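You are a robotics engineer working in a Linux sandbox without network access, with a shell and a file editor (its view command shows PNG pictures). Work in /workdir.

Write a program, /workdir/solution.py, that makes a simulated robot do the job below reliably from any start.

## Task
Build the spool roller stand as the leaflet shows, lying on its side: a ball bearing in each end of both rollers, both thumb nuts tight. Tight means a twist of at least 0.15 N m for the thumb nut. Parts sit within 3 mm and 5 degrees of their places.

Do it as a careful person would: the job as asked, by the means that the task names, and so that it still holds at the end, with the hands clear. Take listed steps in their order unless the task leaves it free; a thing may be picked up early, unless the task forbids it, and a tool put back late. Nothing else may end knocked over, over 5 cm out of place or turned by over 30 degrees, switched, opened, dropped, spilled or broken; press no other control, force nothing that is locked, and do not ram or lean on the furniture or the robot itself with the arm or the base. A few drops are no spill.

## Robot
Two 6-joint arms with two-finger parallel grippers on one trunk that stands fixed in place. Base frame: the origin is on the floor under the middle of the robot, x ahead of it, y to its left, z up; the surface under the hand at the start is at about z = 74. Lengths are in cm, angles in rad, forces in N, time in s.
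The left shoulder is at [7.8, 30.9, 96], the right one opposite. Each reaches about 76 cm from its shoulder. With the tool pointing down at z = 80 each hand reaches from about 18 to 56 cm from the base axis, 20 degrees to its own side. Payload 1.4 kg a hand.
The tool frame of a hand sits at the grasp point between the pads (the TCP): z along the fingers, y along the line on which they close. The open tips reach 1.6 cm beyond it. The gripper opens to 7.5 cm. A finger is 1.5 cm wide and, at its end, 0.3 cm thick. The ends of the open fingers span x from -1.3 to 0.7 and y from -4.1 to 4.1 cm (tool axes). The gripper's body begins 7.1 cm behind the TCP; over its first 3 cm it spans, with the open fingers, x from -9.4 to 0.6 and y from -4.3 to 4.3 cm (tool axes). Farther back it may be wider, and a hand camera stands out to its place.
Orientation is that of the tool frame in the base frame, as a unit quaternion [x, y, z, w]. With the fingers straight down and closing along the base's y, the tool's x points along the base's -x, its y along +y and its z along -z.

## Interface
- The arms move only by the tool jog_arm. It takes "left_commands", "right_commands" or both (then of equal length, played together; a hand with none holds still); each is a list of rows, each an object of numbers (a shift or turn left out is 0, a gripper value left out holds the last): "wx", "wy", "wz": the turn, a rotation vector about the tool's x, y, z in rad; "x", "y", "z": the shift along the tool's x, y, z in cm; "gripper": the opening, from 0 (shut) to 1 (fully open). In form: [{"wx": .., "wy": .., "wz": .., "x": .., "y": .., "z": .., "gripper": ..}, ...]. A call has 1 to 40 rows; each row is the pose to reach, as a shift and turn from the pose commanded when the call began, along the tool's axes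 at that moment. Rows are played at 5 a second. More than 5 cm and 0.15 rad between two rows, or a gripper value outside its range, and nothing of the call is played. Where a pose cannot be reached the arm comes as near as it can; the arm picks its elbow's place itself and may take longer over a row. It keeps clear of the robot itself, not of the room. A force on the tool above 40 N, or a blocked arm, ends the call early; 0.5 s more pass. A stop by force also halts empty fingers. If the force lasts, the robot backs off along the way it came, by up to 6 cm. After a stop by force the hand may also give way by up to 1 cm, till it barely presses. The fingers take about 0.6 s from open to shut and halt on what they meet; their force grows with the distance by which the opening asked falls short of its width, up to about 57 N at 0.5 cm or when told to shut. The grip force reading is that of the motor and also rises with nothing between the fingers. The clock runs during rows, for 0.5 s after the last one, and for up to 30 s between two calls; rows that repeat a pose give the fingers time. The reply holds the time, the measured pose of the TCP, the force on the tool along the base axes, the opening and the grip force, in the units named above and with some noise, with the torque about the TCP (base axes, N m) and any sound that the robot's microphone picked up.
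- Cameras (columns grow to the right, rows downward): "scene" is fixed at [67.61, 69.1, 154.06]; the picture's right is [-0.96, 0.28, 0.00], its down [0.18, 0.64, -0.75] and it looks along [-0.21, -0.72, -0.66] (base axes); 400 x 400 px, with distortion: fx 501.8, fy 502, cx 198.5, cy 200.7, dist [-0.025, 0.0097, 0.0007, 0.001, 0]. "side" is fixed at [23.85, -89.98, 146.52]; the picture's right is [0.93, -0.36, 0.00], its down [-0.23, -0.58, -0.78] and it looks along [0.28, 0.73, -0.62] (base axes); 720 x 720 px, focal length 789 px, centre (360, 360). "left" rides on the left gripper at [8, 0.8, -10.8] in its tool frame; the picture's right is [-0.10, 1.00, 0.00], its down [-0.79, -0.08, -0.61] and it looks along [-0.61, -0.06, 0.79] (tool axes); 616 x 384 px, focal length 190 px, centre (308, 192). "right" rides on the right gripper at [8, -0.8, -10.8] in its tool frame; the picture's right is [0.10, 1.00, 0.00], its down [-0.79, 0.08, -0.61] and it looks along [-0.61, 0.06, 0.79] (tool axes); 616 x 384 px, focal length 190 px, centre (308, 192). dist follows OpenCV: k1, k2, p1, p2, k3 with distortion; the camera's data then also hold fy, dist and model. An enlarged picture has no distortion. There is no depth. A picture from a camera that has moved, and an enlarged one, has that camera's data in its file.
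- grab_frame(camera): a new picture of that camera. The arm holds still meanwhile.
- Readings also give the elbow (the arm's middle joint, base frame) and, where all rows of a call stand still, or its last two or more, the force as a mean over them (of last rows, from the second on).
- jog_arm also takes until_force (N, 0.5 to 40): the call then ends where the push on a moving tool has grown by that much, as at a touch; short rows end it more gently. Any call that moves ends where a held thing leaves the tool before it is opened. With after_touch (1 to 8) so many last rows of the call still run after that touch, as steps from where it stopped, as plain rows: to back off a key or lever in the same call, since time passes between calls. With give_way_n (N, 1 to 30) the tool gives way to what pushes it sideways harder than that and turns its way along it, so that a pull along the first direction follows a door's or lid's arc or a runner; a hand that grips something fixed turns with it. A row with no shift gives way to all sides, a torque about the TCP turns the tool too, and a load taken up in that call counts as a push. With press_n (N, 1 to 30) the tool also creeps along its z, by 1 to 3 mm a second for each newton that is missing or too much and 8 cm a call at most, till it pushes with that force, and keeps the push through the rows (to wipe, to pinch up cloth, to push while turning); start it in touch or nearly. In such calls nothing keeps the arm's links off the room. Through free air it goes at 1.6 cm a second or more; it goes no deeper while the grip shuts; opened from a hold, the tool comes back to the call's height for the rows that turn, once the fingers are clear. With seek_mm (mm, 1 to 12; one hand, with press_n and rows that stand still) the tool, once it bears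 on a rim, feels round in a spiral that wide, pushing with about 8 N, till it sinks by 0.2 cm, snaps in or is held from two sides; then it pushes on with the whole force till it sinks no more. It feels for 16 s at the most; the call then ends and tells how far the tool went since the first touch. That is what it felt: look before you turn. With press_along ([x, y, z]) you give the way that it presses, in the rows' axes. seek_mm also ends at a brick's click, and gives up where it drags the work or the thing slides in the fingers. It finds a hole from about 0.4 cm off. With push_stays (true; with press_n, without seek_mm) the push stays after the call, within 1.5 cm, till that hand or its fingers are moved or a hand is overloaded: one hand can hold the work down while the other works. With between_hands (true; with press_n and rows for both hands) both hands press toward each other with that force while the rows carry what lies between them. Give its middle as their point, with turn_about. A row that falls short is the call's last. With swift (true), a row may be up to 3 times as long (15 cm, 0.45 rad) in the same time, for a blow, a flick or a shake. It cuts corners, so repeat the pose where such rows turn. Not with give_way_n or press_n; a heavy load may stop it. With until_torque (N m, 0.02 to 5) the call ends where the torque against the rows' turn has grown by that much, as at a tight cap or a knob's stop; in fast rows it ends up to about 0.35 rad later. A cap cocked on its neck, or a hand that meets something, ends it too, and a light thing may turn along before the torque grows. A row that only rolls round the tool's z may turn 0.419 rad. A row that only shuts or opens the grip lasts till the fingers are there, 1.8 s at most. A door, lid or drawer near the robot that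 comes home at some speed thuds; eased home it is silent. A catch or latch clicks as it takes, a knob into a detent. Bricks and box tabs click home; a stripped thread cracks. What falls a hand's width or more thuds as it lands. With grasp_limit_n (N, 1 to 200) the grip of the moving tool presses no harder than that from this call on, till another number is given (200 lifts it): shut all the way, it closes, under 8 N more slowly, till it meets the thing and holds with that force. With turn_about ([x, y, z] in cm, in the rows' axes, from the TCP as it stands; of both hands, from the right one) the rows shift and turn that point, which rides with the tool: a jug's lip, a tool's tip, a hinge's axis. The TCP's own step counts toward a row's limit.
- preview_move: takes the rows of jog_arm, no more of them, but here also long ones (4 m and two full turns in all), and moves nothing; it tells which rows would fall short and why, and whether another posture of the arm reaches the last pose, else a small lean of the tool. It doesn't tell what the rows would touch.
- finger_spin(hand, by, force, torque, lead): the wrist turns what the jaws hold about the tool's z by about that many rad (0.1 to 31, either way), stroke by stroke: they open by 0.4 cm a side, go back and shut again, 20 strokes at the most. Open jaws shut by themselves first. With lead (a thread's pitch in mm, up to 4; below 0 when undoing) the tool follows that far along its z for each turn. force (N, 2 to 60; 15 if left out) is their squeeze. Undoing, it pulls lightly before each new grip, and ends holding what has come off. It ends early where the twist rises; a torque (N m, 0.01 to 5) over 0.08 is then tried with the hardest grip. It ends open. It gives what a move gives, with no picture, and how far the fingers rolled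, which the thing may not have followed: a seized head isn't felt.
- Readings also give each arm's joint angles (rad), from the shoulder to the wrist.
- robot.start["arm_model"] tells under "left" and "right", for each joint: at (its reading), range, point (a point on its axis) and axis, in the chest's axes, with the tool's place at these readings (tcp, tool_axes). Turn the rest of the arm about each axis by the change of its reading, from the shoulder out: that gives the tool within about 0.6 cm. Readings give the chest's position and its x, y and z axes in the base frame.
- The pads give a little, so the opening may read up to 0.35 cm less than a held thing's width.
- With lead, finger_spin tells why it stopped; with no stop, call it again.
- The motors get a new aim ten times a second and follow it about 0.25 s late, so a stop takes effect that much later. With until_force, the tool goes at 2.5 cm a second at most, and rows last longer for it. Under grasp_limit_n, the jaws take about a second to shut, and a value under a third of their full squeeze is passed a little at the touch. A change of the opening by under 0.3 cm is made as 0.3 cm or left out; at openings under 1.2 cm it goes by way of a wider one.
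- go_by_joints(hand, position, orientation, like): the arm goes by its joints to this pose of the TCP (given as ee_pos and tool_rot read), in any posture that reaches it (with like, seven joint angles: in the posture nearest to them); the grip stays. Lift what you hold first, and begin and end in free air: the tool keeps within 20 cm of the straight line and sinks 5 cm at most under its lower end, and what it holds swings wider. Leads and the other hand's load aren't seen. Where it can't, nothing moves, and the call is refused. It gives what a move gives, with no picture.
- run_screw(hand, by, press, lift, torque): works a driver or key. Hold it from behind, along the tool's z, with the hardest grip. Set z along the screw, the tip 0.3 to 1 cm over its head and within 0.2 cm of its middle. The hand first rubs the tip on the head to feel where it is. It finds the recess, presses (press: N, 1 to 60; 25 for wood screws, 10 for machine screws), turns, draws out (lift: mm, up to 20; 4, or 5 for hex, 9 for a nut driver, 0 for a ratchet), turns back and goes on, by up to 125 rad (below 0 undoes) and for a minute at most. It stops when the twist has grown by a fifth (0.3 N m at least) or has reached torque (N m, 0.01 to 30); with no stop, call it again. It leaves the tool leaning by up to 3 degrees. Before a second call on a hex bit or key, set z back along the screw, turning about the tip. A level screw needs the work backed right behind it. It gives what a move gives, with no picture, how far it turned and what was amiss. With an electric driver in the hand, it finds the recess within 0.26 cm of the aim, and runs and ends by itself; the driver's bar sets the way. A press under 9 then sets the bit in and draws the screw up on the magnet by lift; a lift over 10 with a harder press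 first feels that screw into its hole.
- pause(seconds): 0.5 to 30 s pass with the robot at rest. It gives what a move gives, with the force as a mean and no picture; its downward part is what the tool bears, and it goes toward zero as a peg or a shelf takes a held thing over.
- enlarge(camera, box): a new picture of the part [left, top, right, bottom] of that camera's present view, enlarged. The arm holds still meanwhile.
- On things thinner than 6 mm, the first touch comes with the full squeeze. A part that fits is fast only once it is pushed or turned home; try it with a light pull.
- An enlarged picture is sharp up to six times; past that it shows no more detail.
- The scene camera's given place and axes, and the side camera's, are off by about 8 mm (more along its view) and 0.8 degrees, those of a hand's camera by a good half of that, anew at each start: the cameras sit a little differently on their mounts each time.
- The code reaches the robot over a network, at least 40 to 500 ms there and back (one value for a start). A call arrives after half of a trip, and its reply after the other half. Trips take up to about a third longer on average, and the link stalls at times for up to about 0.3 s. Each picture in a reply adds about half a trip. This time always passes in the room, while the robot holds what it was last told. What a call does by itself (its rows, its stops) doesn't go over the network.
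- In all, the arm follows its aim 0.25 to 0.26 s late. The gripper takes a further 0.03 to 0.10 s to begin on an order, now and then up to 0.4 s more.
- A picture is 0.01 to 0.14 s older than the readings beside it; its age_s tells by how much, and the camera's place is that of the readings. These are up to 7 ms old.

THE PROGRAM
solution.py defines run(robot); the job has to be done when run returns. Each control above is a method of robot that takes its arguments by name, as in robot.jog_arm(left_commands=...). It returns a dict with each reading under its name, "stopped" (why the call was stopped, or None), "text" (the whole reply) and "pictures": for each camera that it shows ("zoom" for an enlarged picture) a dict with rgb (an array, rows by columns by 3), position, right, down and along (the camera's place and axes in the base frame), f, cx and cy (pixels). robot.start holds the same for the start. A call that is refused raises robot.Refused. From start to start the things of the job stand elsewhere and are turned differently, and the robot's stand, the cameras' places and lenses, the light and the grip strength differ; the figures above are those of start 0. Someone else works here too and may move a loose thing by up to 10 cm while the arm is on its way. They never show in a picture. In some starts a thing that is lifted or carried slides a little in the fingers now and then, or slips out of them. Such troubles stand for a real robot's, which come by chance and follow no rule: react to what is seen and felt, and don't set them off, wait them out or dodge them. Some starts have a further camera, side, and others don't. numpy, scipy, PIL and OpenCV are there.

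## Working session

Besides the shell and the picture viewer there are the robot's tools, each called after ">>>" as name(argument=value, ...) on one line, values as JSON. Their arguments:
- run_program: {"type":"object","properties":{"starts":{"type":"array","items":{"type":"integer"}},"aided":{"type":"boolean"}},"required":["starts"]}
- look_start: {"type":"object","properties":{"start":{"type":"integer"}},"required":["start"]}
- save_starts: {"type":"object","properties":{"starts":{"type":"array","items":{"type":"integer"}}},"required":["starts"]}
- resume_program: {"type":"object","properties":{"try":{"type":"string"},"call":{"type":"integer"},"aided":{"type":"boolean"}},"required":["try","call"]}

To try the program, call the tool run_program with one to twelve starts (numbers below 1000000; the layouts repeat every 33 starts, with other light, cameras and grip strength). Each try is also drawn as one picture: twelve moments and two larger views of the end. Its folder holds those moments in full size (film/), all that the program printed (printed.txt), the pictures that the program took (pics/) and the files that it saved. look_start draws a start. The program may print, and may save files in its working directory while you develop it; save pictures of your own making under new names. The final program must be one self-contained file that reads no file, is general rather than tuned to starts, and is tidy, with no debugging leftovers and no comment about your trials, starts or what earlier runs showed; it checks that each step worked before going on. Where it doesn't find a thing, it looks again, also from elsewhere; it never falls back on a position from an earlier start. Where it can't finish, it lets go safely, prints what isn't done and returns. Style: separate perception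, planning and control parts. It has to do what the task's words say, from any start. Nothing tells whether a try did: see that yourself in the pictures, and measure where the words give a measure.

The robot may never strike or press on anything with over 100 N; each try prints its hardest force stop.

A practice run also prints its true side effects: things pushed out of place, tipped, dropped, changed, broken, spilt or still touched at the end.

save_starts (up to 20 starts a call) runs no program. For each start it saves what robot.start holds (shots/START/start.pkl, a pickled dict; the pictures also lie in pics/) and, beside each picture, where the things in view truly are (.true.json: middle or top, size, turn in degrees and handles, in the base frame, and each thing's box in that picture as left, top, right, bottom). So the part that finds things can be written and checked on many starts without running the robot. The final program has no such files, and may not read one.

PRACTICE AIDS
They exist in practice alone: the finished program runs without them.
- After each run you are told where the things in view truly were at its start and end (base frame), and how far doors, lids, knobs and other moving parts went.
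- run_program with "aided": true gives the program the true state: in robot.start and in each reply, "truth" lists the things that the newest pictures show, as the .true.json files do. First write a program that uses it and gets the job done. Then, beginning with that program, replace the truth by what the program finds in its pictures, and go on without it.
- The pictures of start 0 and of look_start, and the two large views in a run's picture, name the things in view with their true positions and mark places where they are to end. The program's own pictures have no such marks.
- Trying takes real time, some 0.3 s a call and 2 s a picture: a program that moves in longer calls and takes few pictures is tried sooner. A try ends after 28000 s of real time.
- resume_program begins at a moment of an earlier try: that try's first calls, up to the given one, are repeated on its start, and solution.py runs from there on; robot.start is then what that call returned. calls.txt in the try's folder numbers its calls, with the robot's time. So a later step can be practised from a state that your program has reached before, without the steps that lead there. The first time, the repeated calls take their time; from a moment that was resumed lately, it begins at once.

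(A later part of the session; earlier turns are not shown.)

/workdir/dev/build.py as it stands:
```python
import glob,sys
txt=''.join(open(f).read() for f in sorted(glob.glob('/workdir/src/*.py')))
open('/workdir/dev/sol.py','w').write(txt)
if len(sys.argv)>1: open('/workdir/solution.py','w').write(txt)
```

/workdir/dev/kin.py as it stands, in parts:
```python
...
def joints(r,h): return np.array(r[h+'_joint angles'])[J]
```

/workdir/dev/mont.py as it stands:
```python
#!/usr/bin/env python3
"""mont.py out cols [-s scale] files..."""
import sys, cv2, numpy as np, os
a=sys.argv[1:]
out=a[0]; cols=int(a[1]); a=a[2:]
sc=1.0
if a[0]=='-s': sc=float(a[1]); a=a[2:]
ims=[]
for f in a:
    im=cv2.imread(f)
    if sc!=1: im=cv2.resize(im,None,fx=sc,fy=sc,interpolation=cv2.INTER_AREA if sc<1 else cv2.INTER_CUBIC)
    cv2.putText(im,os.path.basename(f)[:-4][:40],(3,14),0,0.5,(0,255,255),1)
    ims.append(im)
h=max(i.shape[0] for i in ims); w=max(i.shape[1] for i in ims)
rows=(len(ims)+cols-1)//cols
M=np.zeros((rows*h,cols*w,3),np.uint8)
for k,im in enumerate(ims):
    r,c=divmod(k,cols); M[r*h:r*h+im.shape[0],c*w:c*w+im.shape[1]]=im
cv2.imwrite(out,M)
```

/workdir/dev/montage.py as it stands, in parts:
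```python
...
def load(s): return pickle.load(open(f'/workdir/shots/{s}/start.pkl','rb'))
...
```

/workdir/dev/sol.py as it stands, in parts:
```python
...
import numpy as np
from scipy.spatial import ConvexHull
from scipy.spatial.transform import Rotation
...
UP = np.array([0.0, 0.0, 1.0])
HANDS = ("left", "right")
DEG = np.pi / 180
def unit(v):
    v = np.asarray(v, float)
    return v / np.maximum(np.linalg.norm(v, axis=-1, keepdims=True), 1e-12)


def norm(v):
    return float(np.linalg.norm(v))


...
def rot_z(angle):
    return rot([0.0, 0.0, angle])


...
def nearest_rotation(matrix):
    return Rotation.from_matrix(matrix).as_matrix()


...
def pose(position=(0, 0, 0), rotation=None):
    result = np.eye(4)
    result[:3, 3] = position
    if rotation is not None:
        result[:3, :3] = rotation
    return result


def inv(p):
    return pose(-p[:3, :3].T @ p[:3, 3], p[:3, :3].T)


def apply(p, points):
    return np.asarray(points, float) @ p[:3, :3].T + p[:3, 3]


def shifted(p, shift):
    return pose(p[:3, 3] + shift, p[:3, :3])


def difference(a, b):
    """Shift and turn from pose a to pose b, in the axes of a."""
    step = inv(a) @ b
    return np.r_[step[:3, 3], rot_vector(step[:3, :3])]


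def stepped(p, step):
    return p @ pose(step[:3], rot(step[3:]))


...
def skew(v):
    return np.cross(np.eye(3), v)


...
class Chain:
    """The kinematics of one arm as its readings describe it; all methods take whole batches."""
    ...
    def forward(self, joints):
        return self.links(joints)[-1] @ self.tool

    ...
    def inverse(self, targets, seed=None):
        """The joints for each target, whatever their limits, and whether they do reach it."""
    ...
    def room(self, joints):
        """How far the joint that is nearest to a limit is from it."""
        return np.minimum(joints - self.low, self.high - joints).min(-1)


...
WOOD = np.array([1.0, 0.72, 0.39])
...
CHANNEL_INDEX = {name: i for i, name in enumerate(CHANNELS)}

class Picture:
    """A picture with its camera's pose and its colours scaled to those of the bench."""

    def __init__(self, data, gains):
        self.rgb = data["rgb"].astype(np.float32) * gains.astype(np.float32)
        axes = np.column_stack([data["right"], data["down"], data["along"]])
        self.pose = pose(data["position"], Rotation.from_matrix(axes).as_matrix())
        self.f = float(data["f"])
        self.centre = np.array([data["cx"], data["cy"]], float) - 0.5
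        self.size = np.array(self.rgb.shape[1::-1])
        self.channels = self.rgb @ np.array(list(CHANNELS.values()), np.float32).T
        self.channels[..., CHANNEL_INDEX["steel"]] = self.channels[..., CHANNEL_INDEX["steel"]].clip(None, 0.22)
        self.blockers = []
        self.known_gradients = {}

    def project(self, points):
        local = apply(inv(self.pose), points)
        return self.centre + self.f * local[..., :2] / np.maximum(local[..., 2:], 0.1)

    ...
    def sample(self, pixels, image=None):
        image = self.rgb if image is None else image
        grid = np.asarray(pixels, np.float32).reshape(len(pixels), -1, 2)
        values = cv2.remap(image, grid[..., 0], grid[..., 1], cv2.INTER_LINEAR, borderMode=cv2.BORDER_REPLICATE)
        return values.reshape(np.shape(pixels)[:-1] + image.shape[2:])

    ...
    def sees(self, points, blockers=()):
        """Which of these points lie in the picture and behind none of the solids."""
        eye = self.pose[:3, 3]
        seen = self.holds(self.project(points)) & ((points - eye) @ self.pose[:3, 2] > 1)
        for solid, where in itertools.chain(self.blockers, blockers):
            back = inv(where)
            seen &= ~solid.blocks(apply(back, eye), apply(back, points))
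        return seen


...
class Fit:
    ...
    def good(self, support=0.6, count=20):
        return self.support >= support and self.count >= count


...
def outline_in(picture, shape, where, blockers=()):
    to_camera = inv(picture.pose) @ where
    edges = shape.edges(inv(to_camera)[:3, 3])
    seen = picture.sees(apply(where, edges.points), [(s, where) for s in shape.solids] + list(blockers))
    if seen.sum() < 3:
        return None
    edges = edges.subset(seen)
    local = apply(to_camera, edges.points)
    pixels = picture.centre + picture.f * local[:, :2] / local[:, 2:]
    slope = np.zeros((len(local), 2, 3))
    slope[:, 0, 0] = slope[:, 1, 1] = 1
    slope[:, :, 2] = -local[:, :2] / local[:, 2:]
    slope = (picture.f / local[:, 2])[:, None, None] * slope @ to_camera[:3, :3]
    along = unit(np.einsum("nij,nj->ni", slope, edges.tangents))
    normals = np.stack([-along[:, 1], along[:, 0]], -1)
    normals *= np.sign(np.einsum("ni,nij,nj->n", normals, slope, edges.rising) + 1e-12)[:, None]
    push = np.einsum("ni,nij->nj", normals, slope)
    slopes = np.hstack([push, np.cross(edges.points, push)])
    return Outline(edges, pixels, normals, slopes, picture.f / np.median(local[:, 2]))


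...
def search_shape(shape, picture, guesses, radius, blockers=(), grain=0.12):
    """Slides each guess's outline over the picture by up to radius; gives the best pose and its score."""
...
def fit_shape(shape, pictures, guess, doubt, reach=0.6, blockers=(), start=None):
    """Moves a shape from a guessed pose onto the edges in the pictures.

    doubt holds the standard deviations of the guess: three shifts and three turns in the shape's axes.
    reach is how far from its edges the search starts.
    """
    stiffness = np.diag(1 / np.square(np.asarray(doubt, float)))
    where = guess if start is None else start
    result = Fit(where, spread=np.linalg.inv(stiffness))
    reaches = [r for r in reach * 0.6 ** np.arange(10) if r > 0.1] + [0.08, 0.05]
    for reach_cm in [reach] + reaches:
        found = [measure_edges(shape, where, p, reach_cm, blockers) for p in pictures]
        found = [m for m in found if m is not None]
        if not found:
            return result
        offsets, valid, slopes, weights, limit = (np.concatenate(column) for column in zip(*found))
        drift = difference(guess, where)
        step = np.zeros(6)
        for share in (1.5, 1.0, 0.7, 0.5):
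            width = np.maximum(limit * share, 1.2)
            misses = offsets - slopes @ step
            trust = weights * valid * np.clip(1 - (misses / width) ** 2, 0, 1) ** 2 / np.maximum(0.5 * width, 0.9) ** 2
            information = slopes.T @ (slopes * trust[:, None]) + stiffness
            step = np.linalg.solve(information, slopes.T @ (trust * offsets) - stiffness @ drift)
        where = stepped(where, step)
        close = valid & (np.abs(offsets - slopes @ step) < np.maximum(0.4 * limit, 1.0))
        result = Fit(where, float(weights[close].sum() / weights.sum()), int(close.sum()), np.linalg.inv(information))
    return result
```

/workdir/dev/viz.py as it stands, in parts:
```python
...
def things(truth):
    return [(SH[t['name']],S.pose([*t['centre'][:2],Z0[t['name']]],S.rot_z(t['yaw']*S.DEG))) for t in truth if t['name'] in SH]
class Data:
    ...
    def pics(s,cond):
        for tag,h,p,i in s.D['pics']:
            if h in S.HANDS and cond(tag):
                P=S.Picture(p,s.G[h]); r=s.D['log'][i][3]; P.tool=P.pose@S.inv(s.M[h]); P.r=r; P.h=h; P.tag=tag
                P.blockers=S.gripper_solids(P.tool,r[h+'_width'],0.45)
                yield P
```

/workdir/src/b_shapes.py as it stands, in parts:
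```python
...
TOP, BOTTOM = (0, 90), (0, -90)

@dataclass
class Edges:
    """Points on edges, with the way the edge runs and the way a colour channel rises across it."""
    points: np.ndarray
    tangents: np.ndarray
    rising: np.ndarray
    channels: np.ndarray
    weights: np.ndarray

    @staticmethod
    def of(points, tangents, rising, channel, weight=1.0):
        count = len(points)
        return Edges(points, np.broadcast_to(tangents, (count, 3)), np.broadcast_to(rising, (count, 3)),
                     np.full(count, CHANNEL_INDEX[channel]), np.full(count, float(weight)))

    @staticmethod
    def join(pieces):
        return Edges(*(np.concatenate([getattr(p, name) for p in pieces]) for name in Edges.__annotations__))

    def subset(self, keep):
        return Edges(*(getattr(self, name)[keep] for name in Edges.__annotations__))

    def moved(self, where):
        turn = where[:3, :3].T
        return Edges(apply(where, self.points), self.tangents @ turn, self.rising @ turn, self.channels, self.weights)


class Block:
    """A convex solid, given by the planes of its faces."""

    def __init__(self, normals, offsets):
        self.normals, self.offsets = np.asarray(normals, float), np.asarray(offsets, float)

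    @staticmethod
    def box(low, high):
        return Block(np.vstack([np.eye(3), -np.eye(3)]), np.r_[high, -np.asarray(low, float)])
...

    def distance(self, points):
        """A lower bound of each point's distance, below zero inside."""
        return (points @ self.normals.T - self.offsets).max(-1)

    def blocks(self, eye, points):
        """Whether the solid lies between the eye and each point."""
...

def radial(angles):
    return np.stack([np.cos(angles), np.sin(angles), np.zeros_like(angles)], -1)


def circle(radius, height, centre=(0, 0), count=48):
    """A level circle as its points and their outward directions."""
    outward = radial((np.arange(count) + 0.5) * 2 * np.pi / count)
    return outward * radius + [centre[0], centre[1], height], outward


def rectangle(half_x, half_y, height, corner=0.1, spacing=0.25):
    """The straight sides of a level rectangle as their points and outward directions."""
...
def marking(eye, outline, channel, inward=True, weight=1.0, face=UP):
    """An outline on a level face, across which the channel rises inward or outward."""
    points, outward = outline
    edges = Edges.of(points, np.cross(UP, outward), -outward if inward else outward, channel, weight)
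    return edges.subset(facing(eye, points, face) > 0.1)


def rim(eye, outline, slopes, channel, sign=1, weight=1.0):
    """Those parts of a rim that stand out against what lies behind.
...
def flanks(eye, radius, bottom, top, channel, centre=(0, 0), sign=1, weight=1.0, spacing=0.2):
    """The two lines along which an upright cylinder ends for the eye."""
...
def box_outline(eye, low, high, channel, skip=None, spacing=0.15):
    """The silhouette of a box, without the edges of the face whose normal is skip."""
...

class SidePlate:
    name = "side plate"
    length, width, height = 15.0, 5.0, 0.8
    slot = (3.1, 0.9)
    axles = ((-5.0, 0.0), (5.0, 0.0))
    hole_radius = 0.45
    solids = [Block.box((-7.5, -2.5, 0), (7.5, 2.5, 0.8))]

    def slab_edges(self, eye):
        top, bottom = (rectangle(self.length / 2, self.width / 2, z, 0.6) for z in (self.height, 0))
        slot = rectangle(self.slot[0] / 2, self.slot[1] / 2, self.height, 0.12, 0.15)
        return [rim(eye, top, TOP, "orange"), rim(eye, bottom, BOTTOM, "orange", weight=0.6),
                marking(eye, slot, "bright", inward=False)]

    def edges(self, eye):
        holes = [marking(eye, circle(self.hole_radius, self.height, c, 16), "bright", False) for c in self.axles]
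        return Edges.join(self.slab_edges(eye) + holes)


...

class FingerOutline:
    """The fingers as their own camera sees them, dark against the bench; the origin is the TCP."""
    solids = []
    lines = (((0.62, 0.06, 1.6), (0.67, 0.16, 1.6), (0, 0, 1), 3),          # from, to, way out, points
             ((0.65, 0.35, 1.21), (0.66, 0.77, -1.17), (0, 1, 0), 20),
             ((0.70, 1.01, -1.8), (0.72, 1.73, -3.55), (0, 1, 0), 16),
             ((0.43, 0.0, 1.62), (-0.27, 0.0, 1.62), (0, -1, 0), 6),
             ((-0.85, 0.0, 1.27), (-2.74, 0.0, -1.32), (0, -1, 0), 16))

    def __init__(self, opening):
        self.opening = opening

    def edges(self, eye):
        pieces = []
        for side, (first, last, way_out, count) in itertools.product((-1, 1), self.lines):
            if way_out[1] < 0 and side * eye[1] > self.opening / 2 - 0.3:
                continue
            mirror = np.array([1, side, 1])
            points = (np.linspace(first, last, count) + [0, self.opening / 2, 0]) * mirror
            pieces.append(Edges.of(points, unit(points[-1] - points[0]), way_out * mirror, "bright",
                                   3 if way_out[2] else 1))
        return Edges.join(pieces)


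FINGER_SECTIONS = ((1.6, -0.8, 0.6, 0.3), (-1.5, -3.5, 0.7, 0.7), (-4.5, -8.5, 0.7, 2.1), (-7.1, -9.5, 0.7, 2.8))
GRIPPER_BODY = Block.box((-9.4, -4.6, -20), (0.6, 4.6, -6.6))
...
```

```bash
cd /workdir/dev; python3 - <<'E'
import sol as S, pickle, numpy as np, viz
from kin import pose as rp, joints
np.set_printoptions(precision=1,suppress=True,linewidth=200)
D=viz.Data('007_start1')
h='right'; C=S.Chain(D.start,h)
ps=list(D.pics(lambda t:t.startswith(h)))
Ms=[S.inv(rp(P.r,h))@P.pose for P in ps]; M=S.stepped(Ms[0],np.mean([S.difference(Ms[0],m) for m in Ms],0))
for P in ps[:26]:
    qj=joints(P.r,h); qr=C.inverse(rp(P.r,h),qj)[0]; qp=C.inverse(P.pose@S.inv(M),qj)[0]
    print(P.tag.ljust(12),P.r['t'],1000*(qr-qj),1000*(qp-qj),10*(P.pose@S.inv(M)-rp(P.r,h))[:3,3],10*(C.forward(qj)-rp(P.r,h))[:3,3],(qp*1000)[:3])
E
```

```text
right_f1     6.2 [-1.7 -0.8  1.2  0.4 -0.5 -0.5] [0.6 0.2 0.6 1.  1.4 1. ] [-0.1  0.4 -0.1] [0.4 0.5 0.1] [ 169.6   51.2 2000.6]
right_f0.6   8.3 [-0.5 -0.9  0.6  0.1 -1.1 -1.3] [ 1.6 -1.5  0.5  0.9  1.1  0.6] [-0.2  0.3  0.2] [ 0.2  0.  -0.1] [ 170.6   47.5 2004.5]
right_f0.3   10.4 [-1.2 -1.4  1.8 -1.7 -0.4 -1.1] [ 0.1  0.7  0.3 -0.9  1.   0.1] [ 0.1  0.2 -0.2] [0.  0.3 0.1] [ 171.1   45.7 2005.3]
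right_f0     12.5 [-1.9 -1.1  1.2  0.2 -2.1 -2.7] [ 0.2  0.3 -0.7  1.8  0.2  0.8] [0.1 0.4 0.1] [ 0.3  0.4 -0. ] [ 168.2   45.3 2006.3]
right_f1     15.0 [-2.2 -0.1 -0.4  1.8 -1.3  0.9] [ 0.2 -0.6  1.2  0.1  0.5  1.3] [-0.1  0.4 -0.3] [ 0.2  0.4 -0.1] [ 168.2   44.4 2006.2]
right_w0     18.1 [-0.6 -1.3  0.8  0.9 -0.8 -1. ] [-0.6  0.9 -3.   3.2 -0.7 -0.6] [0.5 0.  0.2] [ 0.4  0.1 -0.2] [ -16.6  309.9 1819. ]
right_w1     20.9 [-0.7 -1.7  0.8  1.5  0.5  0.4] [ 0.3 -1.1 -0.7  2.2  1.3  1.1] [0.2 0.2 0.1] [ 0.5  0.3 -0.4] [  75.3  389.9 1655.3]
right_w2     23.8 [-2.3  0.3  0.3  1.  -1.  -1.3] [-1.5  1.9 -2.1  1.3 -0.9 -0.3] [ 0.3  0.5 -0. ] [0.  0.9 0.2] [ 391.5  587.9 1353.9]
right_w3     26.7 [-0.1 -1.9  1.4  0.6  1.4 -0.3] [-0.2 -0.3 -1.3  2.5  0.9 -0.5] [0.1 0.1 0. ] [ 0.1  0.5 -0.5] [ 715.8  767.7 1035.7]
right_ax3    26.7 [-0.1 -1.9  1.4  0.6  1.4 -0.3] [-0.2 -0.3 -1.3  2.6  0.9 -0.5] [0.1 0.1 0. ] [ 0.1  0.5 -0.5] [ 715.8  767.7 1035.7]
right_w3_1   30.6 [-2.   0.4 -1.8  1.  -1.1 -1.2] [-1.3  1.  -2.   0.5 -0.2 -0.1] [-0.   0.2 -0.2] [-0.6  0.4 -0.3] [ 714.7  771.  1028. ]
right_w3_3   34.2 [ 0.3 -2.8  2.4 -1.8  0.4  0.1] [ 0.4 -0.6 -2.3  1.5  0.5 -0.3] [0.1 0.2 0.2] [ 0.  -0.1 -0.6] [ 717.4  774.4 1034.7]
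right_w4     38.1 [-0.9 -1.9  2.6 -2.5  0.2  0.8] [-1.9  3.5 -6.2  3.5 -1.9 -0.2] [0.7 0.2 0.1] [-0.2  0.4 -0.1] [ 518.1  565.5 1361.8]
right_ax4    38.1 [-0.9 -1.9  2.6 -2.5  0.2  0.8] [-1.9  3.4 -6.   3.4 -1.9 -0.3] [0.7 0.2 0.1] [-0.2  0.4 -0.1] [ 518.1  565.4 1362. ]
right_w5     42.9 [-1.   0.7 -1.   1.2 -0.4 -1.4] [ 1.9  0.4 -0.3  0.6  1.9  1.2] [-0.3  0.8 -0. ] [-0.1  0.4  0. ] [ 402.9  319.4 1784.7]
right_ax5    42.9 [-1.   0.7 -1.   1.2 -0.4 -1.4] [ 1.9  0.4 -0.2  0.5  2.   1.2] [-0.3  0.8 -0. ] [-0.1  0.4  0. ] [ 402.9  319.4 1784.8]
right_w6     47.5 [-0.8 -1.7  2.9 -1.7 -1.6 -1.1] [-1.6  1.3 -2.8  2.6 -1.3 -2.1] [ 0.5 -0.1  0.2] [0.1 0.2 0. ] [ 757.4  654.3 1151.2]
right_ax6    47.5 [-0.8 -1.7  2.9 -1.7 -1.6 -1.1] [-1.6  1.4 -2.9  2.7 -1.4 -2.1] [ 0.5 -0.1  0.2] [0.1 0.2 0. ] [ 757.4  654.4 1151.1]
right_w7     52.2 [-1.  -2.   1.3  0.5 -2.3 -1.7] [ 1.7 -1.6  0.5  1.6  0.5  0.8] [-0.   0.6  0.1] [ 0.5  0.  -0.3] [  52.7  171.4 1866.5]
right_w7_1   55.8 [ 1.  -1.9  1.1 -0.6  1.2  0.3] [ 2.7 -1.6  1.   0.3  1.4  1.7] [-0.2  0.6 -0.1] [ 0.1 -0.1 -0.3] [  49.7  166.4 1870. ]
right_w7_3   59.4 [ 0.2 -2.9  0.7 -0.2  0.9  1.1] [ 2.2 -2.3  0.   0.5  1.6  2. ] [ 0.   0.6 -0. ] [ 0.   0.1 -0.8] [  49.2  172.7 1868. ]
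right_w8     61.9 [ 0.5  0.7 -2.   1.9  0.6  1.2] [ 2.3 -0.4  0.3 -0.1  1.6  2. ] [-0.3  0.4 -0.2] [-0.1 -0.2 -0.3] [ 452.3  203.6 1765.3]
right_ax8    61.9 [ 0.5  0.7 -2.   1.9  0.6  1.2] [ 2.3 -0.4  0.2 -0.   1.6  2. ] [-0.3  0.4 -0.2] [-0.1 -0.2 -0.3] [ 452.3  203.6 1765.2]
right_w9     65.5 [-0.6 -1.   1.3  0.3 -0.5 -2. ] [ 0.   1.5 -2.8  2.1 -0.6 -1. ] [0.6 0.4 0.1] [ 0.3  0.3 -0.1] [ 162.   490.5 1543.2]
right_w10    68.0 [-0.5 -1.1 -0.6  0.5  0.2 -0.5] [-2.   0.6 -1.4  0.3 -0.6 -1.8] [ 0.3 -0.2 -0.1] [-0.1  0.2 -0.4] [  80.  -116.4 2077.6]
right_w11    71.6 [-0.8  0.8  0.1  1.4 -0.2  0.5] [-3.1  1.7 -1.9  2.8 -2.8 -2. ] [ 0.7 -0.3  0.2] [0.  0.5 0.4] [ 884.9  528.7 1361.1]
```

```bash
cd /workdir; python3 - <<'E'
p='/workdir/src/b_shapes.py'; s=open(p).read()
a=s.index('    lines = (((0.62'); b=s.index('    def __init__(self, opening):')
s=s[:a]+'''    lines = (((0.51, 0.06, 1.45), (0.56, 0.16, 1.45), (0, 0, 1), 3),          # from, to, way out, points
             ((0.54, 0.35, 1.06), (0.55, 0.77, -1.32), (0, 1, 0), 20),
             ((0.59, 1.01, -1.95), (0.61, 1.73, -3.7), (0, 1, 0), 16),
             ((0.32, 0.0, 1.47), (-0.38, 0.0, 1.47), (0, -1, 0), 6),
             ((-0.96, 0.0, 1.12), (-2.85, 0.0, -1.47), (0, -1, 0), 16))

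'''+s[b:]
open(p,'w').write(s)
E
python3 dev/mont.py view/a.png 3 $(ls runs/005_start4/p_*.png | head -40 | awk 'NR%2==0' | head -12); ls runs/005_start4/
```

```text
calls.txt
film
film.png
log.pkl
p_ax0.png
p_ax1.png
p_ax10.png
p_ax2.png
p_ax3.png
p_ax4.png
p_ax5.png
p_ax6.png
p_ax7.png
p_ax8.png
p_ax9.png
p_g0.0.png
p_g0.3.png
p_g0.5.png
p_gz0.0.png
p_gz0.3.png
p_gz0.5.png
p_w0.png
p_w1.png
p_w10.png
p_w2.png
p_w3.png
p_w4.png
p_w5.png
p_w6.png
p_w7.png
p_w8.png
p_w9.png
p_wbearing.png
p_wbrace.png
p_wnut.png
p_wplate.png
p_wroller.png
p_zbearing.png
p_zbrace.png
p_znut.png
p_zplate.png
p_zroller.png
pics
printed.txt
solution.py
```

View /workdir/view/a.png

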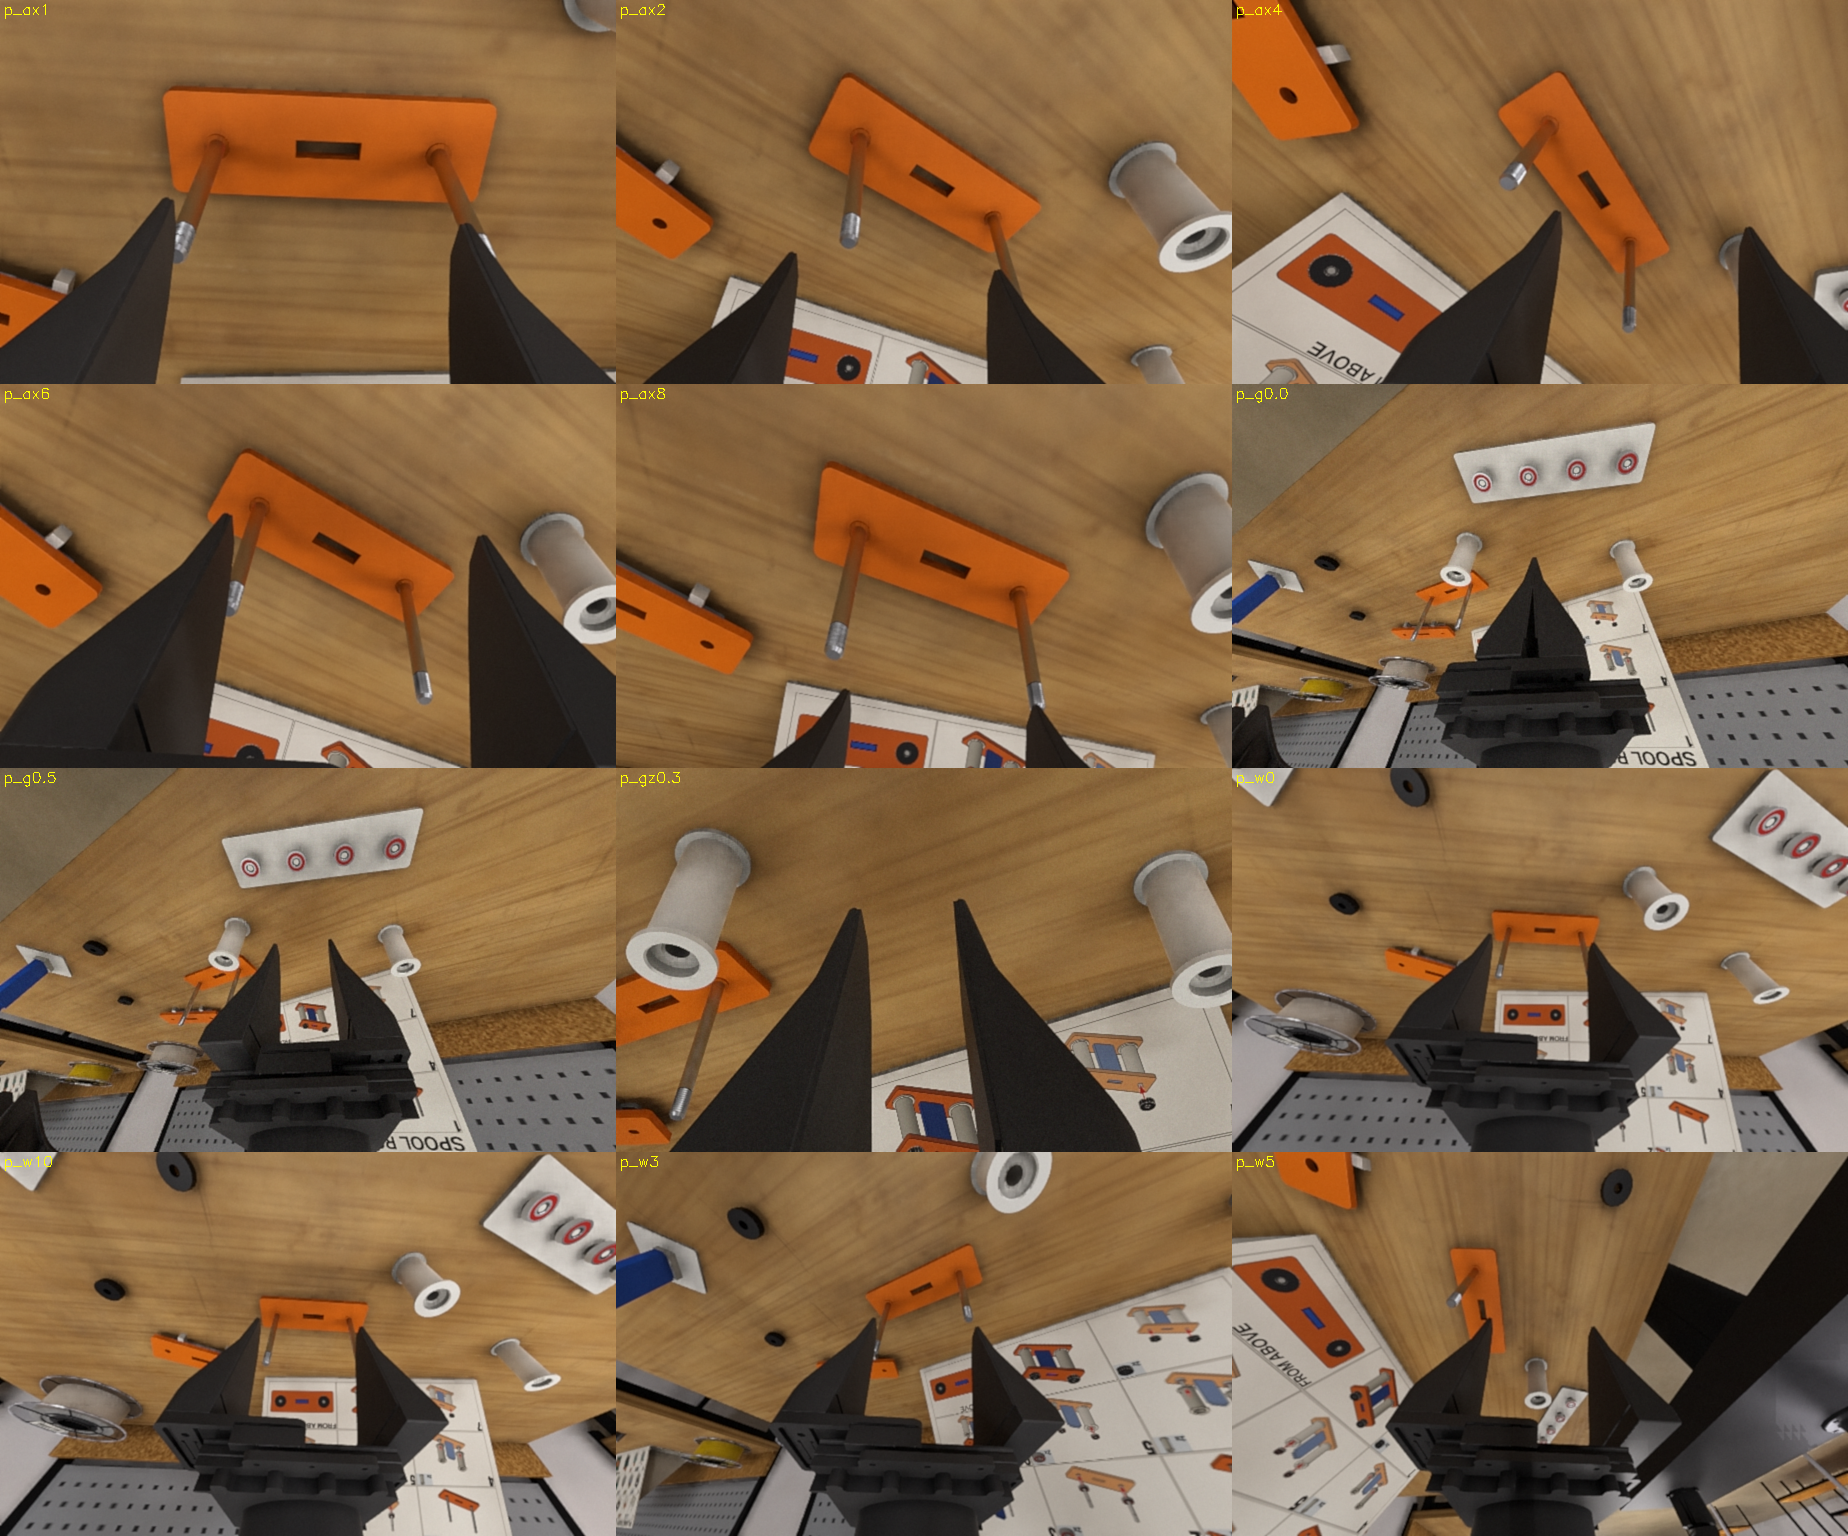

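```bash
cd /workdir; python3 - <<'E'
p='/workdir/src/b_shapes.py'; s=open(p).read()
a=s.index('class Block:'); b=s.index('    def distance(self, points):')
s=s[:a]+'''@dataclass
class Block:
    """A convex solid: the planes of its faces, and points spread over its skin."""
    normals: np.ndarray
    offsets: np.ndarray
    skin: np.ndarray

    @staticmethod
    def box(low, high):
        grid = np.array(list(itertools.product(*(spaced(a, b) for a, b in zip(low, high)))))
        skin = grid[np.any(np.isclose(grid, low) | np.isclose(grid, high), axis=1)]
        return Block(np.vstack([np.eye(3), -np.eye(3)]), np.r_[high, -np.asarray(low, float)], skin)

    @staticmethod
    def column(radius, bottom, top, centre=(0, 0), sides=16):
        normals = radial(np.arange(sides) * 2 * np.pi / sides)
        offsets = normals[:, :2] @ centre + radius * np.cos(np.pi / sides)
        skin = np.vstack([circle(radius, z, centre, int(6 + 8 * radius))[0] for z in spaced(bottom, top)])
        return Block(np.vstack([normals, UP, -UP]), np.r_[offsets, top, -bottom], skin)

    @staticmethod
    def hull(corners):
        planes = np.unique(ConvexHull(corners).equations.round(6), axis=0)
        return Block(planes[:, :3], -planes[:, 3], np.array(corners, float))

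    def grown(self, margin):
        return Block(self.normals, self.offsets + margin, self.skin)

    def moved(self, where):
        normals = self.normals @ where[:3, :3].T
        return Block(normals, self.offsets + normals @ where[:3, 3], apply(where, self.skin))

'''+s[b:]
s=s.replace('''def radial(angles):''','''def spaced(low, high, spacing=0.7):
    return np.linspace(low, high, 1 + int(np.ceil((high - low) / spacing)))


def radial(angles):''')
a=s.index('class SidePlate:'); b=s.index('class FingerOutline:')
s=s[:a]+'''class Shape:
    """What all parts have: solids, the edges that an eye sees, and the turns that leave them the same."""
    name: str
    height: float
    solids: list
    rests = (0.0,)                # heights above the bench at which it may be found
    symmetry = np.pi              # the smallest turn that changes nothing; 0 for a round part
    fit_error = (0.015, 0.002)    # how well its edges can give its place and its attitude

    def edges(self, eye):
        raise NotImplementedError

    def skin(self):
        return np.vstack([solid.skin for solid in self.solids])

    def solids_at(self, where, margin=0.0):
        return [solid.grown(margin).moved(where) for solid in self.solids]

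    def against_background(self, eye, edges, solids):
        behind = edges.points + unit(edges.points - eye) * 30
        return edges.subset(~np.any([solid.blocks(eye, behind) for solid in solids], axis=0))


class Plate(Shape):
    length, width, thickness = 15.0, 5.0, 0.8
    slot = (3.1, 0.9)
    axles = ((-5.0, 0.0), (5.0, 0.0))
    slab = Block.box((-7.5, -2.5, 0), (7.5, 2.5, 0.8))

    def slab_edges(self, eye):
        top, bottom = (rectangle(self.length / 2, self.width / 2, z, 0.6) for z in (self.thickness, 0))
        slot = rectangle(self.slot[0] / 2, self.slot[1] / 2, self.thickness, 0.12, 0.15)
        return [rim(eye, top, TOP, "orange"), rim(eye, bottom, BOTTOM, "orange", weight=0.6),
                marking(eye, slot, "bright", inward=False)]


class SidePlate(Plate):
    name, height, rests = "side plate", 0.8, (1.2, 0.0)
    hole_radius = 0.45
    solids = [Plate.slab]

    def edges(self, eye):
        holes = [marking(eye, circle(self.hole_radius, self.height, c, 16), "bright", False) for c in self.axles]
        return Edges.join(self.slab_edges(eye) + holes)


class AxlePlate(Plate):
    name, height = "axle plate", 10.1
    thread, radius, chamfer = 8.6, 0.4, 0.13
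    solids = [Plate.slab] + [Block.column(0.38, 0.8, 10.0, c) for c in Plate.axles]

    def tip_edges(self, eye):
        pieces = []
        for centre in self.axles:
            shoulder = self.height - self.chamfer
            pieces += [flanks(eye, self.radius, self.thread + 0.3, shoulder - 0.05, "steel", centre, spacing=0.12),
                       rim(eye, circle(self.radius, shoulder, centre, 32), (0, 45), "steel"),
                       rim(eye, circle(self.radius - self.chamfer, self.height, centre, 24), (45, 90), "steel")]
        return pieces

    def edges(self, eye):
        return Edges.join(self.slab_edges(eye) + self.tip_edges(eye))


class Bearing(Shape):
    name, height, rests, symmetry = "bearing", 0.7, (1.6, 0.0), 0
    fit_error = (0.03, 0.015)
    radius = 1.1
    seal = (0.6, 0.95)
    solids = [Block.column(1.1, 0, 0.7)]

    def edges(self, eye):
        return Edges.join([marking(eye, circle(self.seal[1], self.height), "red"),
                           marking(eye, circle(self.seal[0], self.height, count=32), "red", inward=False)])


class Roller(Shape):
    name, height, symmetry = "roller", 7.4, 0
    fit_error = (0.03, 0.004)
    radius, flange_radius, flange = 1.5, 1.9, 0.3
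    solids = [Block.column(1.5, 0, 7.4), Block.column(1.9, 0, 0.3), Block.column(1.9, 7.1, 7.4)]

    def edges(self, eye):
        pieces = [flanks(eye, self.radius, self.flange + 0.2, self.height - self.flange - 0.2, "pale")]
        for bottom in (0, self.height - self.flange):
            for z, face in ((bottom, BOTTOM), (bottom + self.flange, TOP)):
                edges = rim(eye, circle(self.flange_radius, z, count=64), face, "pale")
                pieces.append(self.against_background(eye, edges, self.solids[:1]))
        return Edges.join(pieces)


class Brace(Shape):
    name, height, rests = "cross brace", 9.1, (0.5,)
    fit_error = (0.03, 0.006)
    width, thickness = 4.2, 0.8
    tab_width, tab = 3.0, 0.7
    solids = [Block.box((-2.1, -0.4, 0.7), (2.1, 0.4, 8.4)), Block.box((-1.5, -0.4, 0.1), (1.5, 0.4, 9.0))]

    def edges(self, eye):
        x, y, tab_x = self.width / 2, self.thickness / 2, self.tab_width / 2
        edges = Edges.join([box_outline(eye, (-x, -y, self.tab), (x, y, self.height - self.tab), "blue"),
                            box_outline(eye, (-tab_x, -y, self.height - self.tab), (tab_x, y, self.height - 0.08),
                                        "blue", skip=-UP)])
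        return self.against_background(eye, edges, [solid.grown(-0.05) for solid in self.solids])


class Nut(Shape):
    name, height, symmetry = "thumb nut", 1.2, 0
    fit_error = (0.05, 0.03)
    radius = 1.4
    solids = [Block.column(1.4, 0, 1.2)]

    def edges(self, eye):
        return Edges.join([rim(eye, circle(self.radius, self.height, count=64), TOP, "bright", -1),
                           rim(eye, circle(self.radius, 0, count=64), BOTTOM, "bright", -1, 0.5),
                           flanks(eye, self.radius, 0.1, self.height - 0.1, "bright", sign=-1, weight=0.5)])


SIDE_PLATE, AXLE_PLATE, BEARING, ROLLER, BRACE, NUT = SidePlate(), AxlePlate(), Bearing(), Roller(), Brace(), Nut()


class Stand(AxlePlate):
    """The axle plate with the parts that are on it so far."""

    def __init__(self, parts=()):
        self.parts = list(parts)
        self.solids = AXLE_PLATE.solids + [s for shape, seat in self.parts for s in shape.solids_at(seat)]

    def edges(self, eye):
        pieces = self.slab_edges(eye)
        shapes = [shape for shape, _ in self.parts]
        if ROLLER not in shapes:
            pieces += self.tip_edges(eye)
        for shape, seat in self.parts:
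            if shape is SIDE_PLATE:
                pieces += [edges.moved(seat) for edges in shape.slab_edges(apply(inv(seat), eye))[:2]]
        return Edges.join(pieces)


'''+s[b:]
s=s.replace('class FingerOutline:','class FingerOutline(Shape):')
a=s.index('FINGER_SECTIONS =')
s=s[:a]+'''FINGER_SECTIONS = ((1.6, -0.7, 0.6, 0.3), (-1.5, -3.2, 0.7, 0.8), (-4.7, -8.5, 0.7, 2.2), (-7.1, -9.5, 0.7, 2.8))
GRIPPER_BODY = Block.box((-9.4, -4.6, -14), (0.7, 4.6, -6.8))
HAND_CAMERA = Block.box((0, -2.8, -14), (10.5, 2.8, -8.8))
WRIST = Block.box((-16, -4.5, -28), (0, 4.5, -13))


def finger_corners(section, side):
    z, back, front, thickness = section
    return [(x, side * y, z) for x in (back, front) for y in (0, thickness)]


FINGERS = {side: [Block.hull(finger_corners(a, side) + finger_corners(b, side))
                  for a, b in itertools.pairwise(FINGER_SECTIONS)] for side in (-1, 1)}


def gripper_solids(opening):
    """The fingers and their body, in the tool's axes."""
    return [solid.moved(pose((0, side * opening / 2, 0))) for side in (-1, 1) for solid in FINGERS[side]] + [GRIPPER_BODY]
'''
open(p,'w').write(s)

p='/workdir/src/c_vision.py'; s=open(p).read()
s=s.replace('''        axes = np.column_stack([data["right"], data["down"], data["along"]])
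        self.pose = pose(data["position"], Rotation.from_matrix(axes).as_matrix())
''','''        self.pose = camera_pose(data)
''')
s=s.replace('''class Picture:''','''def camera_pose(data):
    return pose(data["position"], nearest_rotation(np.column_stack([data["right"], data["down"], data["along"]])))


def colour_gains(rgb):
    """The factors that give the bench in this picture the colour WOOD."""
    colours = rgb.reshape(-1, 3) + 1.0
    redder, yellower = np.log(colours[:, 0] / colours[:, 1]), np.log(colours[:, 1] / colours[:, 2])
    wooden = (redder > 0.05) & (redder < 0.55) & (yellower > 0.4) & (yellower < 0.95) & (colours[:, 0] > 60)
    return WOOD / np.median(colours[wooden] if wooden.any() else colours, axis=0)


class Picture:''')
s=s.replace('''        for solid, where in itertools.chain(self.blockers, blockers):
            back = inv(where)
            seen &= ~solid.blocks(apply(back, eye), apply(back, points))
''','''        for solid in itertools.chain(self.blockers, blockers):
            seen[seen] = ~solid.blocks(eye, points[seen])
''')
s=s.replace('''    edges = shape.edges(inv(to_camera)[:3, 3])
    seen = picture.sees(apply(where, edges.points), [(s, where) for s in shape.solids] + list(blockers))
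''','''    eye = inv(to_camera)[:3, 3]
    edges = shape.edges(eye)
    seen = picture.sees(apply(where, edges.points), blockers)
    for solid in shape.solids:
        seen[seen] = ~solid.blocks(eye, edges.points[seen])
''')
s=s.replace('''    doubt holds the standard deviations of the guess: three shifts and three turns in the shape's axes.
''','''    doubt is the covariance of the guess: three shifts and three turns in the shape's axes.
''')
s=s.replace('''    stiffness = np.diag(1 / np.square(np.asarray(doubt, float)))
''','''    stiffness = np.linalg.inv(doubt)
''').replace("result = Fit(where, spread=np.linalg.inv(stiffness))","result = Fit(where, spread=doubt)")
s+='''

def doubt_of(*deviations):
    return np.diag(np.square(np.hstack(deviations), dtype=float))


def find_shape(shape, pictures, guess, doubt, blockers=()):
    """Fits a shape, after a coarse search if the guess may be far off."""
    shift, turn = (np.sqrt(np.linalg.eigvalsh(doubt[k:k + 3, k:k + 3])[-1]) for k in (0, 3))
    radius = np.linalg.norm(shape.skin(), axis=1).max()
    if shift + turn * radius < 0.15:
        return fit_shape(shape, pictures, guess, doubt, 0.3, blockers)
    steps = int(min(2.5 * np.sqrt(doubt[5, 5]), shape.symmetry / 2) / (4 * DEG))
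    guesses = [guess @ pose(rotation=rot_z(k * 4 * DEG)) for k in range(-steps, steps + 1)]
    start, _ = search_shape(shape, pictures[0], guesses, np.clip(3 * shift, 0.5, 4.0), blockers)
    return fit_shape(shape, pictures, guess, doubt, np.clip(2 * turn * radius, 0.3, 0.8), blockers, start)


def locate_camera(picture, nominal, opening):
    """The camera's true pose in the tool's axes, from the outline of the fingers."""
    fingers = FingerOutline(opening)
    picture.pose, picture.blockers = nominal, []
    span = np.arange(-1.4, 1.41, 0.07)
    shifts = np.stack(np.meshgrid(span, span), -1).reshape(-1, 2)
    gradients = picture.gradients(2)[:, :, CHANNEL_INDEX["bright"]]
    best, start = 0.0, np.eye(4)
    for depth in np.arange(-2.0, 2.01, 0.25):
        guess = pose(nominal[:3, 2] * depth)
        outline = outline_in(picture, fingers, guess)
        spots = np.clip(np.round(outline.pixels + shifts[:, None] * outline.scale).astype(int), 0, picture.size - 1)
        score = np.clip((gradients[spots[..., 1], spots[..., 0]] * outline.normals).sum(-1) / 0.15, 0, 1).mean(1)
        if score.max() > best:
            best, start = score.max(), shifted(guess, nominal[:3, :2] @ shifts[score.argmax()])
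    fit = fit_shape(fingers, [picture], np.eye(4), doubt_of([1.0] * 3, [0.003] * 3), 0.2, start=start)
    return inv(fit.pose) @ nominal if fit.good(0.75) else None
'''
open(p,'w').write(s)
E
cat > src/d_belief.py <<'E'


# ======================================================================================
# Perception: where the hands and the things truly are
# ======================================================================================

BENCH = 74.0


@dataclass(eq=False)
class Thing:
    """A part that stands or lies somewhere."""
    shape: Shape
    pose: np.ndarray

    @property
    def place(self):
        return self.pose[:3, 3]


def carried(lever, axes):
    """Maps a shift and turn at one point, in base axes, to those at a point lever away, in the given axes."""
    return np.block([[axes.T, -axes.T @ skew(lever)], [np.zeros((3, 3)), axes.T]])


class Belief:
    """A Kalman filter over the errors of both arms' readings and the poses of the things on the bench."""

    ARM_DOUBT = np.array([[0.03, 0.03, 0.03, 0.035, 0.035, 0.035],      # the zero of each joint
                          [0.0, 0.02, 0.02, 0.03, 0.03, 0.03],          # how it sags under the hand's weight
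                          [0.003, 0.003, 0.003, 0.004, 0.004, 0.004],   # its error in the present posture alone
                          [0.4, 0.4, 0.5, 0.008, 0.008, 0.002],         # shift and turn of the shoulder
                          [0.15, 0.15, 0.15, 0.008, 0.008, 0.008]])     # and of the fingers on the wrist
    JOINT_NOISE = np.array([0.0015, 0.001, 0.001, 0.0015, 0.0015, 0.0015])
    HAND_WEIGHT_AT = np.array([-4.5, 0.0, -14.0])

    def __init__(self, start):
        self.chains = {hand: Chain(start, hand) for hand in HANDS}
        self.joints = {hand: chain.home.copy() for hand, chain in self.chains.items()}
        self.errors = {hand: np.zeros_like(self.ARM_DOUBT) for hand in HANDS}
        self.things = []
        self.slots = {}
        self.covariance = np.zeros((0, 0))
        for hand in HANDS:
            self.open_slot(hand, self.ARM_DOUBT.ravel())

    def open_slot(self, key, deviations):
        size = len(self.covariance)
        self.slots[key] = np.arange(size, size + len(deviations))
        self.covariance = block_diag(self.covariance, doubt_of(deviations))

    # ---- the arms

    def levers(self, tool, motion):
        arm = tool[..., :3, :3] @ self.HAND_WEIGHT_AT
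        return (motion[..., 4, :] * arm[..., :1] - motion[..., 3, :] * arm[..., 1:2] - motion[..., 2, :]) / 40

    def ends(self, hand):
        """The corrections that stand before and behind the arm's chain."""
        shoulder = pose(self.chains[hand].shoulder)
        return stepped(shoulder, self.errors[hand][3]) @ inv(shoulder), stepped(np.eye(4), self.errors[hand][4])

    def bend(self, hand, joints):
        zero, sag, local = self.errors[hand][:3]
        return zero + local + sag * self.levers(*self.chains[hand].motion(joints))

    def tool(self, hand, joints=None):
        """The tool's true pose at these readings of the joints, or at the present ones."""
        joints = self.joints[hand] if joints is None else joints
        before, behind = self.ends(hand)
        return before @ self.chains[hand].forward(joints + self.bend(hand, joints)) @ behind

    def joints_for(self, hand, targets, seed=None):
        """The readings at which the tool truly has these poses, and the room that they leave to the limits."""
        before, behind = self.ends(hand)
        bent, reached = self.chains[hand].inverse(inv(before) @ targets @ inv(behind), seed)
        joints = bent - self.bend(hand, bent - self.bend(hand, bent))
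        return joints, np.where(reached, self.chains[hand].room(joints), -1.0)

    def arm_moved(self, hand, joints):
        local = self.slots[hand][12:18]
        keep = np.exp(-norm(joints - self.joints[hand]) / 0.6)
        self.joints[hand] = joints
        self.errors[hand][2] *= keep
        self.covariance[local] *= keep
        self.covariance[:, local] *= keep
        self.covariance[local, local] += (1 - keep ** 2) * self.ARM_DOUBT[2] ** 2 + self.JOINT_NOISE ** 2

    def arm_pushed(self, hand):
        """A load bends the arm in ways that its readings do not show."""
        local = self.slots[hand][12:18]
        self.covariance[local, local] += self.ARM_DOUBT[2] ** 2

    # ---- the things

    def add(self, shape, where, shift=2.0, turn=0.2):
        thing = Thing(shape, where)
        self.open_slot(thing, [shift, shift, 0.02, 0.002, 0.002, turn if shape.symmetry else 1e-4])
        self.things.append(thing)
        return thing

    def remove(self, thing):
        self.things.remove(thing)
        gone = self.slots.pop(thing)
        self.covariance = np.delete(np.delete(self.covariance, gone, 0), gone, 1)
        self.slots = {key: slot - len(gone) * (slot > gone[0]) for key, slot in self.slots.items()}

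    def loosen(self, thing, shift, turn):
        """The thing may have been moved by about so much."""
        level = self.slots[thing][[0, 1, 5]]
        self.covariance[level, level] += np.square([shift, shift, turn if thing.shape.symmetry else 0])

    def all(self, shape):
        return [thing for thing in self.things if thing.shape is shape]

    def expectation(self, hand, thing):
        """How each unknown moves the thing as this hand's camera sees it, and how far that may be off in all."""
        tool, motion = self.chains[hand].motion(self.joints[hand] + self.bend(hand, self.joints[hand]))
        at_tool = np.hstack([motion, motion * self.levers(tool, motion), motion,
                             carried(tool[:3, 3] - self.chains[hand].shoulder, np.eye(3)),
                             block_diag(tool[:3, :3], tool[:3, :3])])
        slopes = np.zeros((6, len(self.covariance)))
        slopes[:, self.slots[hand]] = -carried(thing.place - tool[:3, 3], thing.pose[:3, :3]) @ at_tool
        slopes[:, self.slots[thing]] = np.eye(6)
        return slopes, slopes @ self.covariance @ slopes.T + doubt_of(np.repeat(thing.shape.fit_error, 3))

    def correct(self, hand, thing, fit):
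        """Takes in a fit that began from the expectation; refuses one that is too unlikely."""
        slopes, doubt = self.expectation(hand, thing)
        step = difference(thing.pose, fit.pose)
        if step @ np.linalg.solve(doubt, step) > 45:
            return False
        gain = np.linalg.solve(doubt, slopes @ self.covariance).T
        change = gain @ step
        self.covariance -= gain @ (doubt - fit.spread) @ gain.T
        self.covariance = (self.covariance + self.covariance.T) / 2
        for each in HANDS:
            self.errors[each] += change[self.slots[each]].reshape(self.ARM_DOUBT.shape)
        for each in self.things:
            each.pose = stepped(each.pose, change[self.slots[each]])
        return True
E
sed -i 's/^from scipy.spatial import ConvexHull/from scipy.linalg import block_diag\nfrom scipy.spatial import ConvexHull/' src/a_base.py
python3 dev/build.py; cd dev; python3 - <<'E'
import sol as S, pickle, numpy as np, cv2
np.set_printoptions(precision=2,suppress=True,linewidth=200)
# colour statistics of the parts in normalised colours
import json
from collections import defaultdict
R=defaultdict(list)
for run in ('007_start1','007_start3','007_start19'):
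    D=pickle.load(open(f'../runs/{run}/log.pkl','rb')); out,th=pickle.load(open(f'../runs/{run}/cal.pkl','rb'))
    pics={t:(h,p) for t,h,p,i in D['pics']}
    for o in out:
        h,p=pics[o[1]]; P=S.Picture(p,S.colour_gains(D['start']['pictures'][h]['rgb'])); P.pose=o[5]
        P.blockers=[s.grown(.9).moved(o[5]@S.inv(o[4])@o[3]) for s in S.gripper_solids(7.5)]
        for name,w in th:
            pts={'axle plate':[[3,1.5,.8],[-3,-1.5,.8]],'side plate':[[3,1.5,.8],[-3,-1.5,.8]],'bearing':[[.78,0,.7],[0,.78,.7]],'roller':[[0,0,3.5],[0,0,2]],'cross brace':[[0,0,5],[0,0,7]],'thumb nut':[[.9,0,1],[0,.9,1]]}[name]
            X=S.apply(w,pts); ok=P.sees(X)
            if ok.any(): R[name]+=list(P.sample(P.project(X[ok])))
        X=np.c_[np.random.uniform(30,50,20),np.random.uniform(-50,50,20),np.full(20,74)]; ok=P.sees(X)
        if ok.any(): R['wood']+=list(P.sample(P.project(X[ok])))
        X=np.c_[np.random.uniform(10,17,20),np.random.uniform(-50,50,20),np.full(20,74)]; ok=P.sees(X)
        if ok.any(): R['floor']+=list(P.sample(P.project(X[ok])))
for k,v in R.items():
    v=np.array(v)+1e-3; pc=[5,15,50,85,95]
    print(k.ljust(12),len(v),'R',np.percentile(v[:,0],pc),'G/R',np.percentile(v[:,1]/v[:,0],pc),'B/R',np.percentile(v[:,2]/v[:,0],pc))
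E
```

```text
cross brace  113 R [0.18 0.21 0.28 0.35 0.42] G/R [1.04 1.29 1.58 1.89 2.05] B/R [1.41 2.12 2.89 3.68 4.3 ]
side plate   161 R [1.17 1.24 1.42 1.58 1.66] G/R [0.45 0.45 0.48 0.5  0.51] B/R [0.08 0.09 0.1  0.12 0.14]
thumb nut    341 R [0.13 0.16 0.22 0.29 0.33] G/R [0.77 0.84 0.91 0.94 0.96] B/R [0.57 0.7  0.81 0.86 0.88]
wood         1541 R [0.78 0.88 1.03 1.19 1.32] G/R [0.68 0.71 0.73 0.75 0.92] B/R [0.35 0.38 0.4  0.44 0.79]
floor        621 R [0.09 0.13 0.65 1.14 1.42] G/R [0.76 0.8  0.84 0.88 0.92] B/R [0.53 0.56 0.62 0.7  0.8 ]
axle plate   199 R [1.01 1.2  1.33 1.53 1.59] G/R [0.44 0.45 0.47 0.5  0.52] B/R [0.08 0.09 0.1  0.12 0.18]
bearing      670 R [0.7  0.74 0.85 0.97 1.06] G/R [0.28 0.33 0.48 0.65 0.72] B/R [0.23 0.28 0.41 0.55 0.62]
roller       260 R [0.74 0.77 0.92 1.29 1.43] G/R [0.81 0.82 0.84 0.91 0.92] B/R [0.6  0.61 0.65 0.77 0.78]
```

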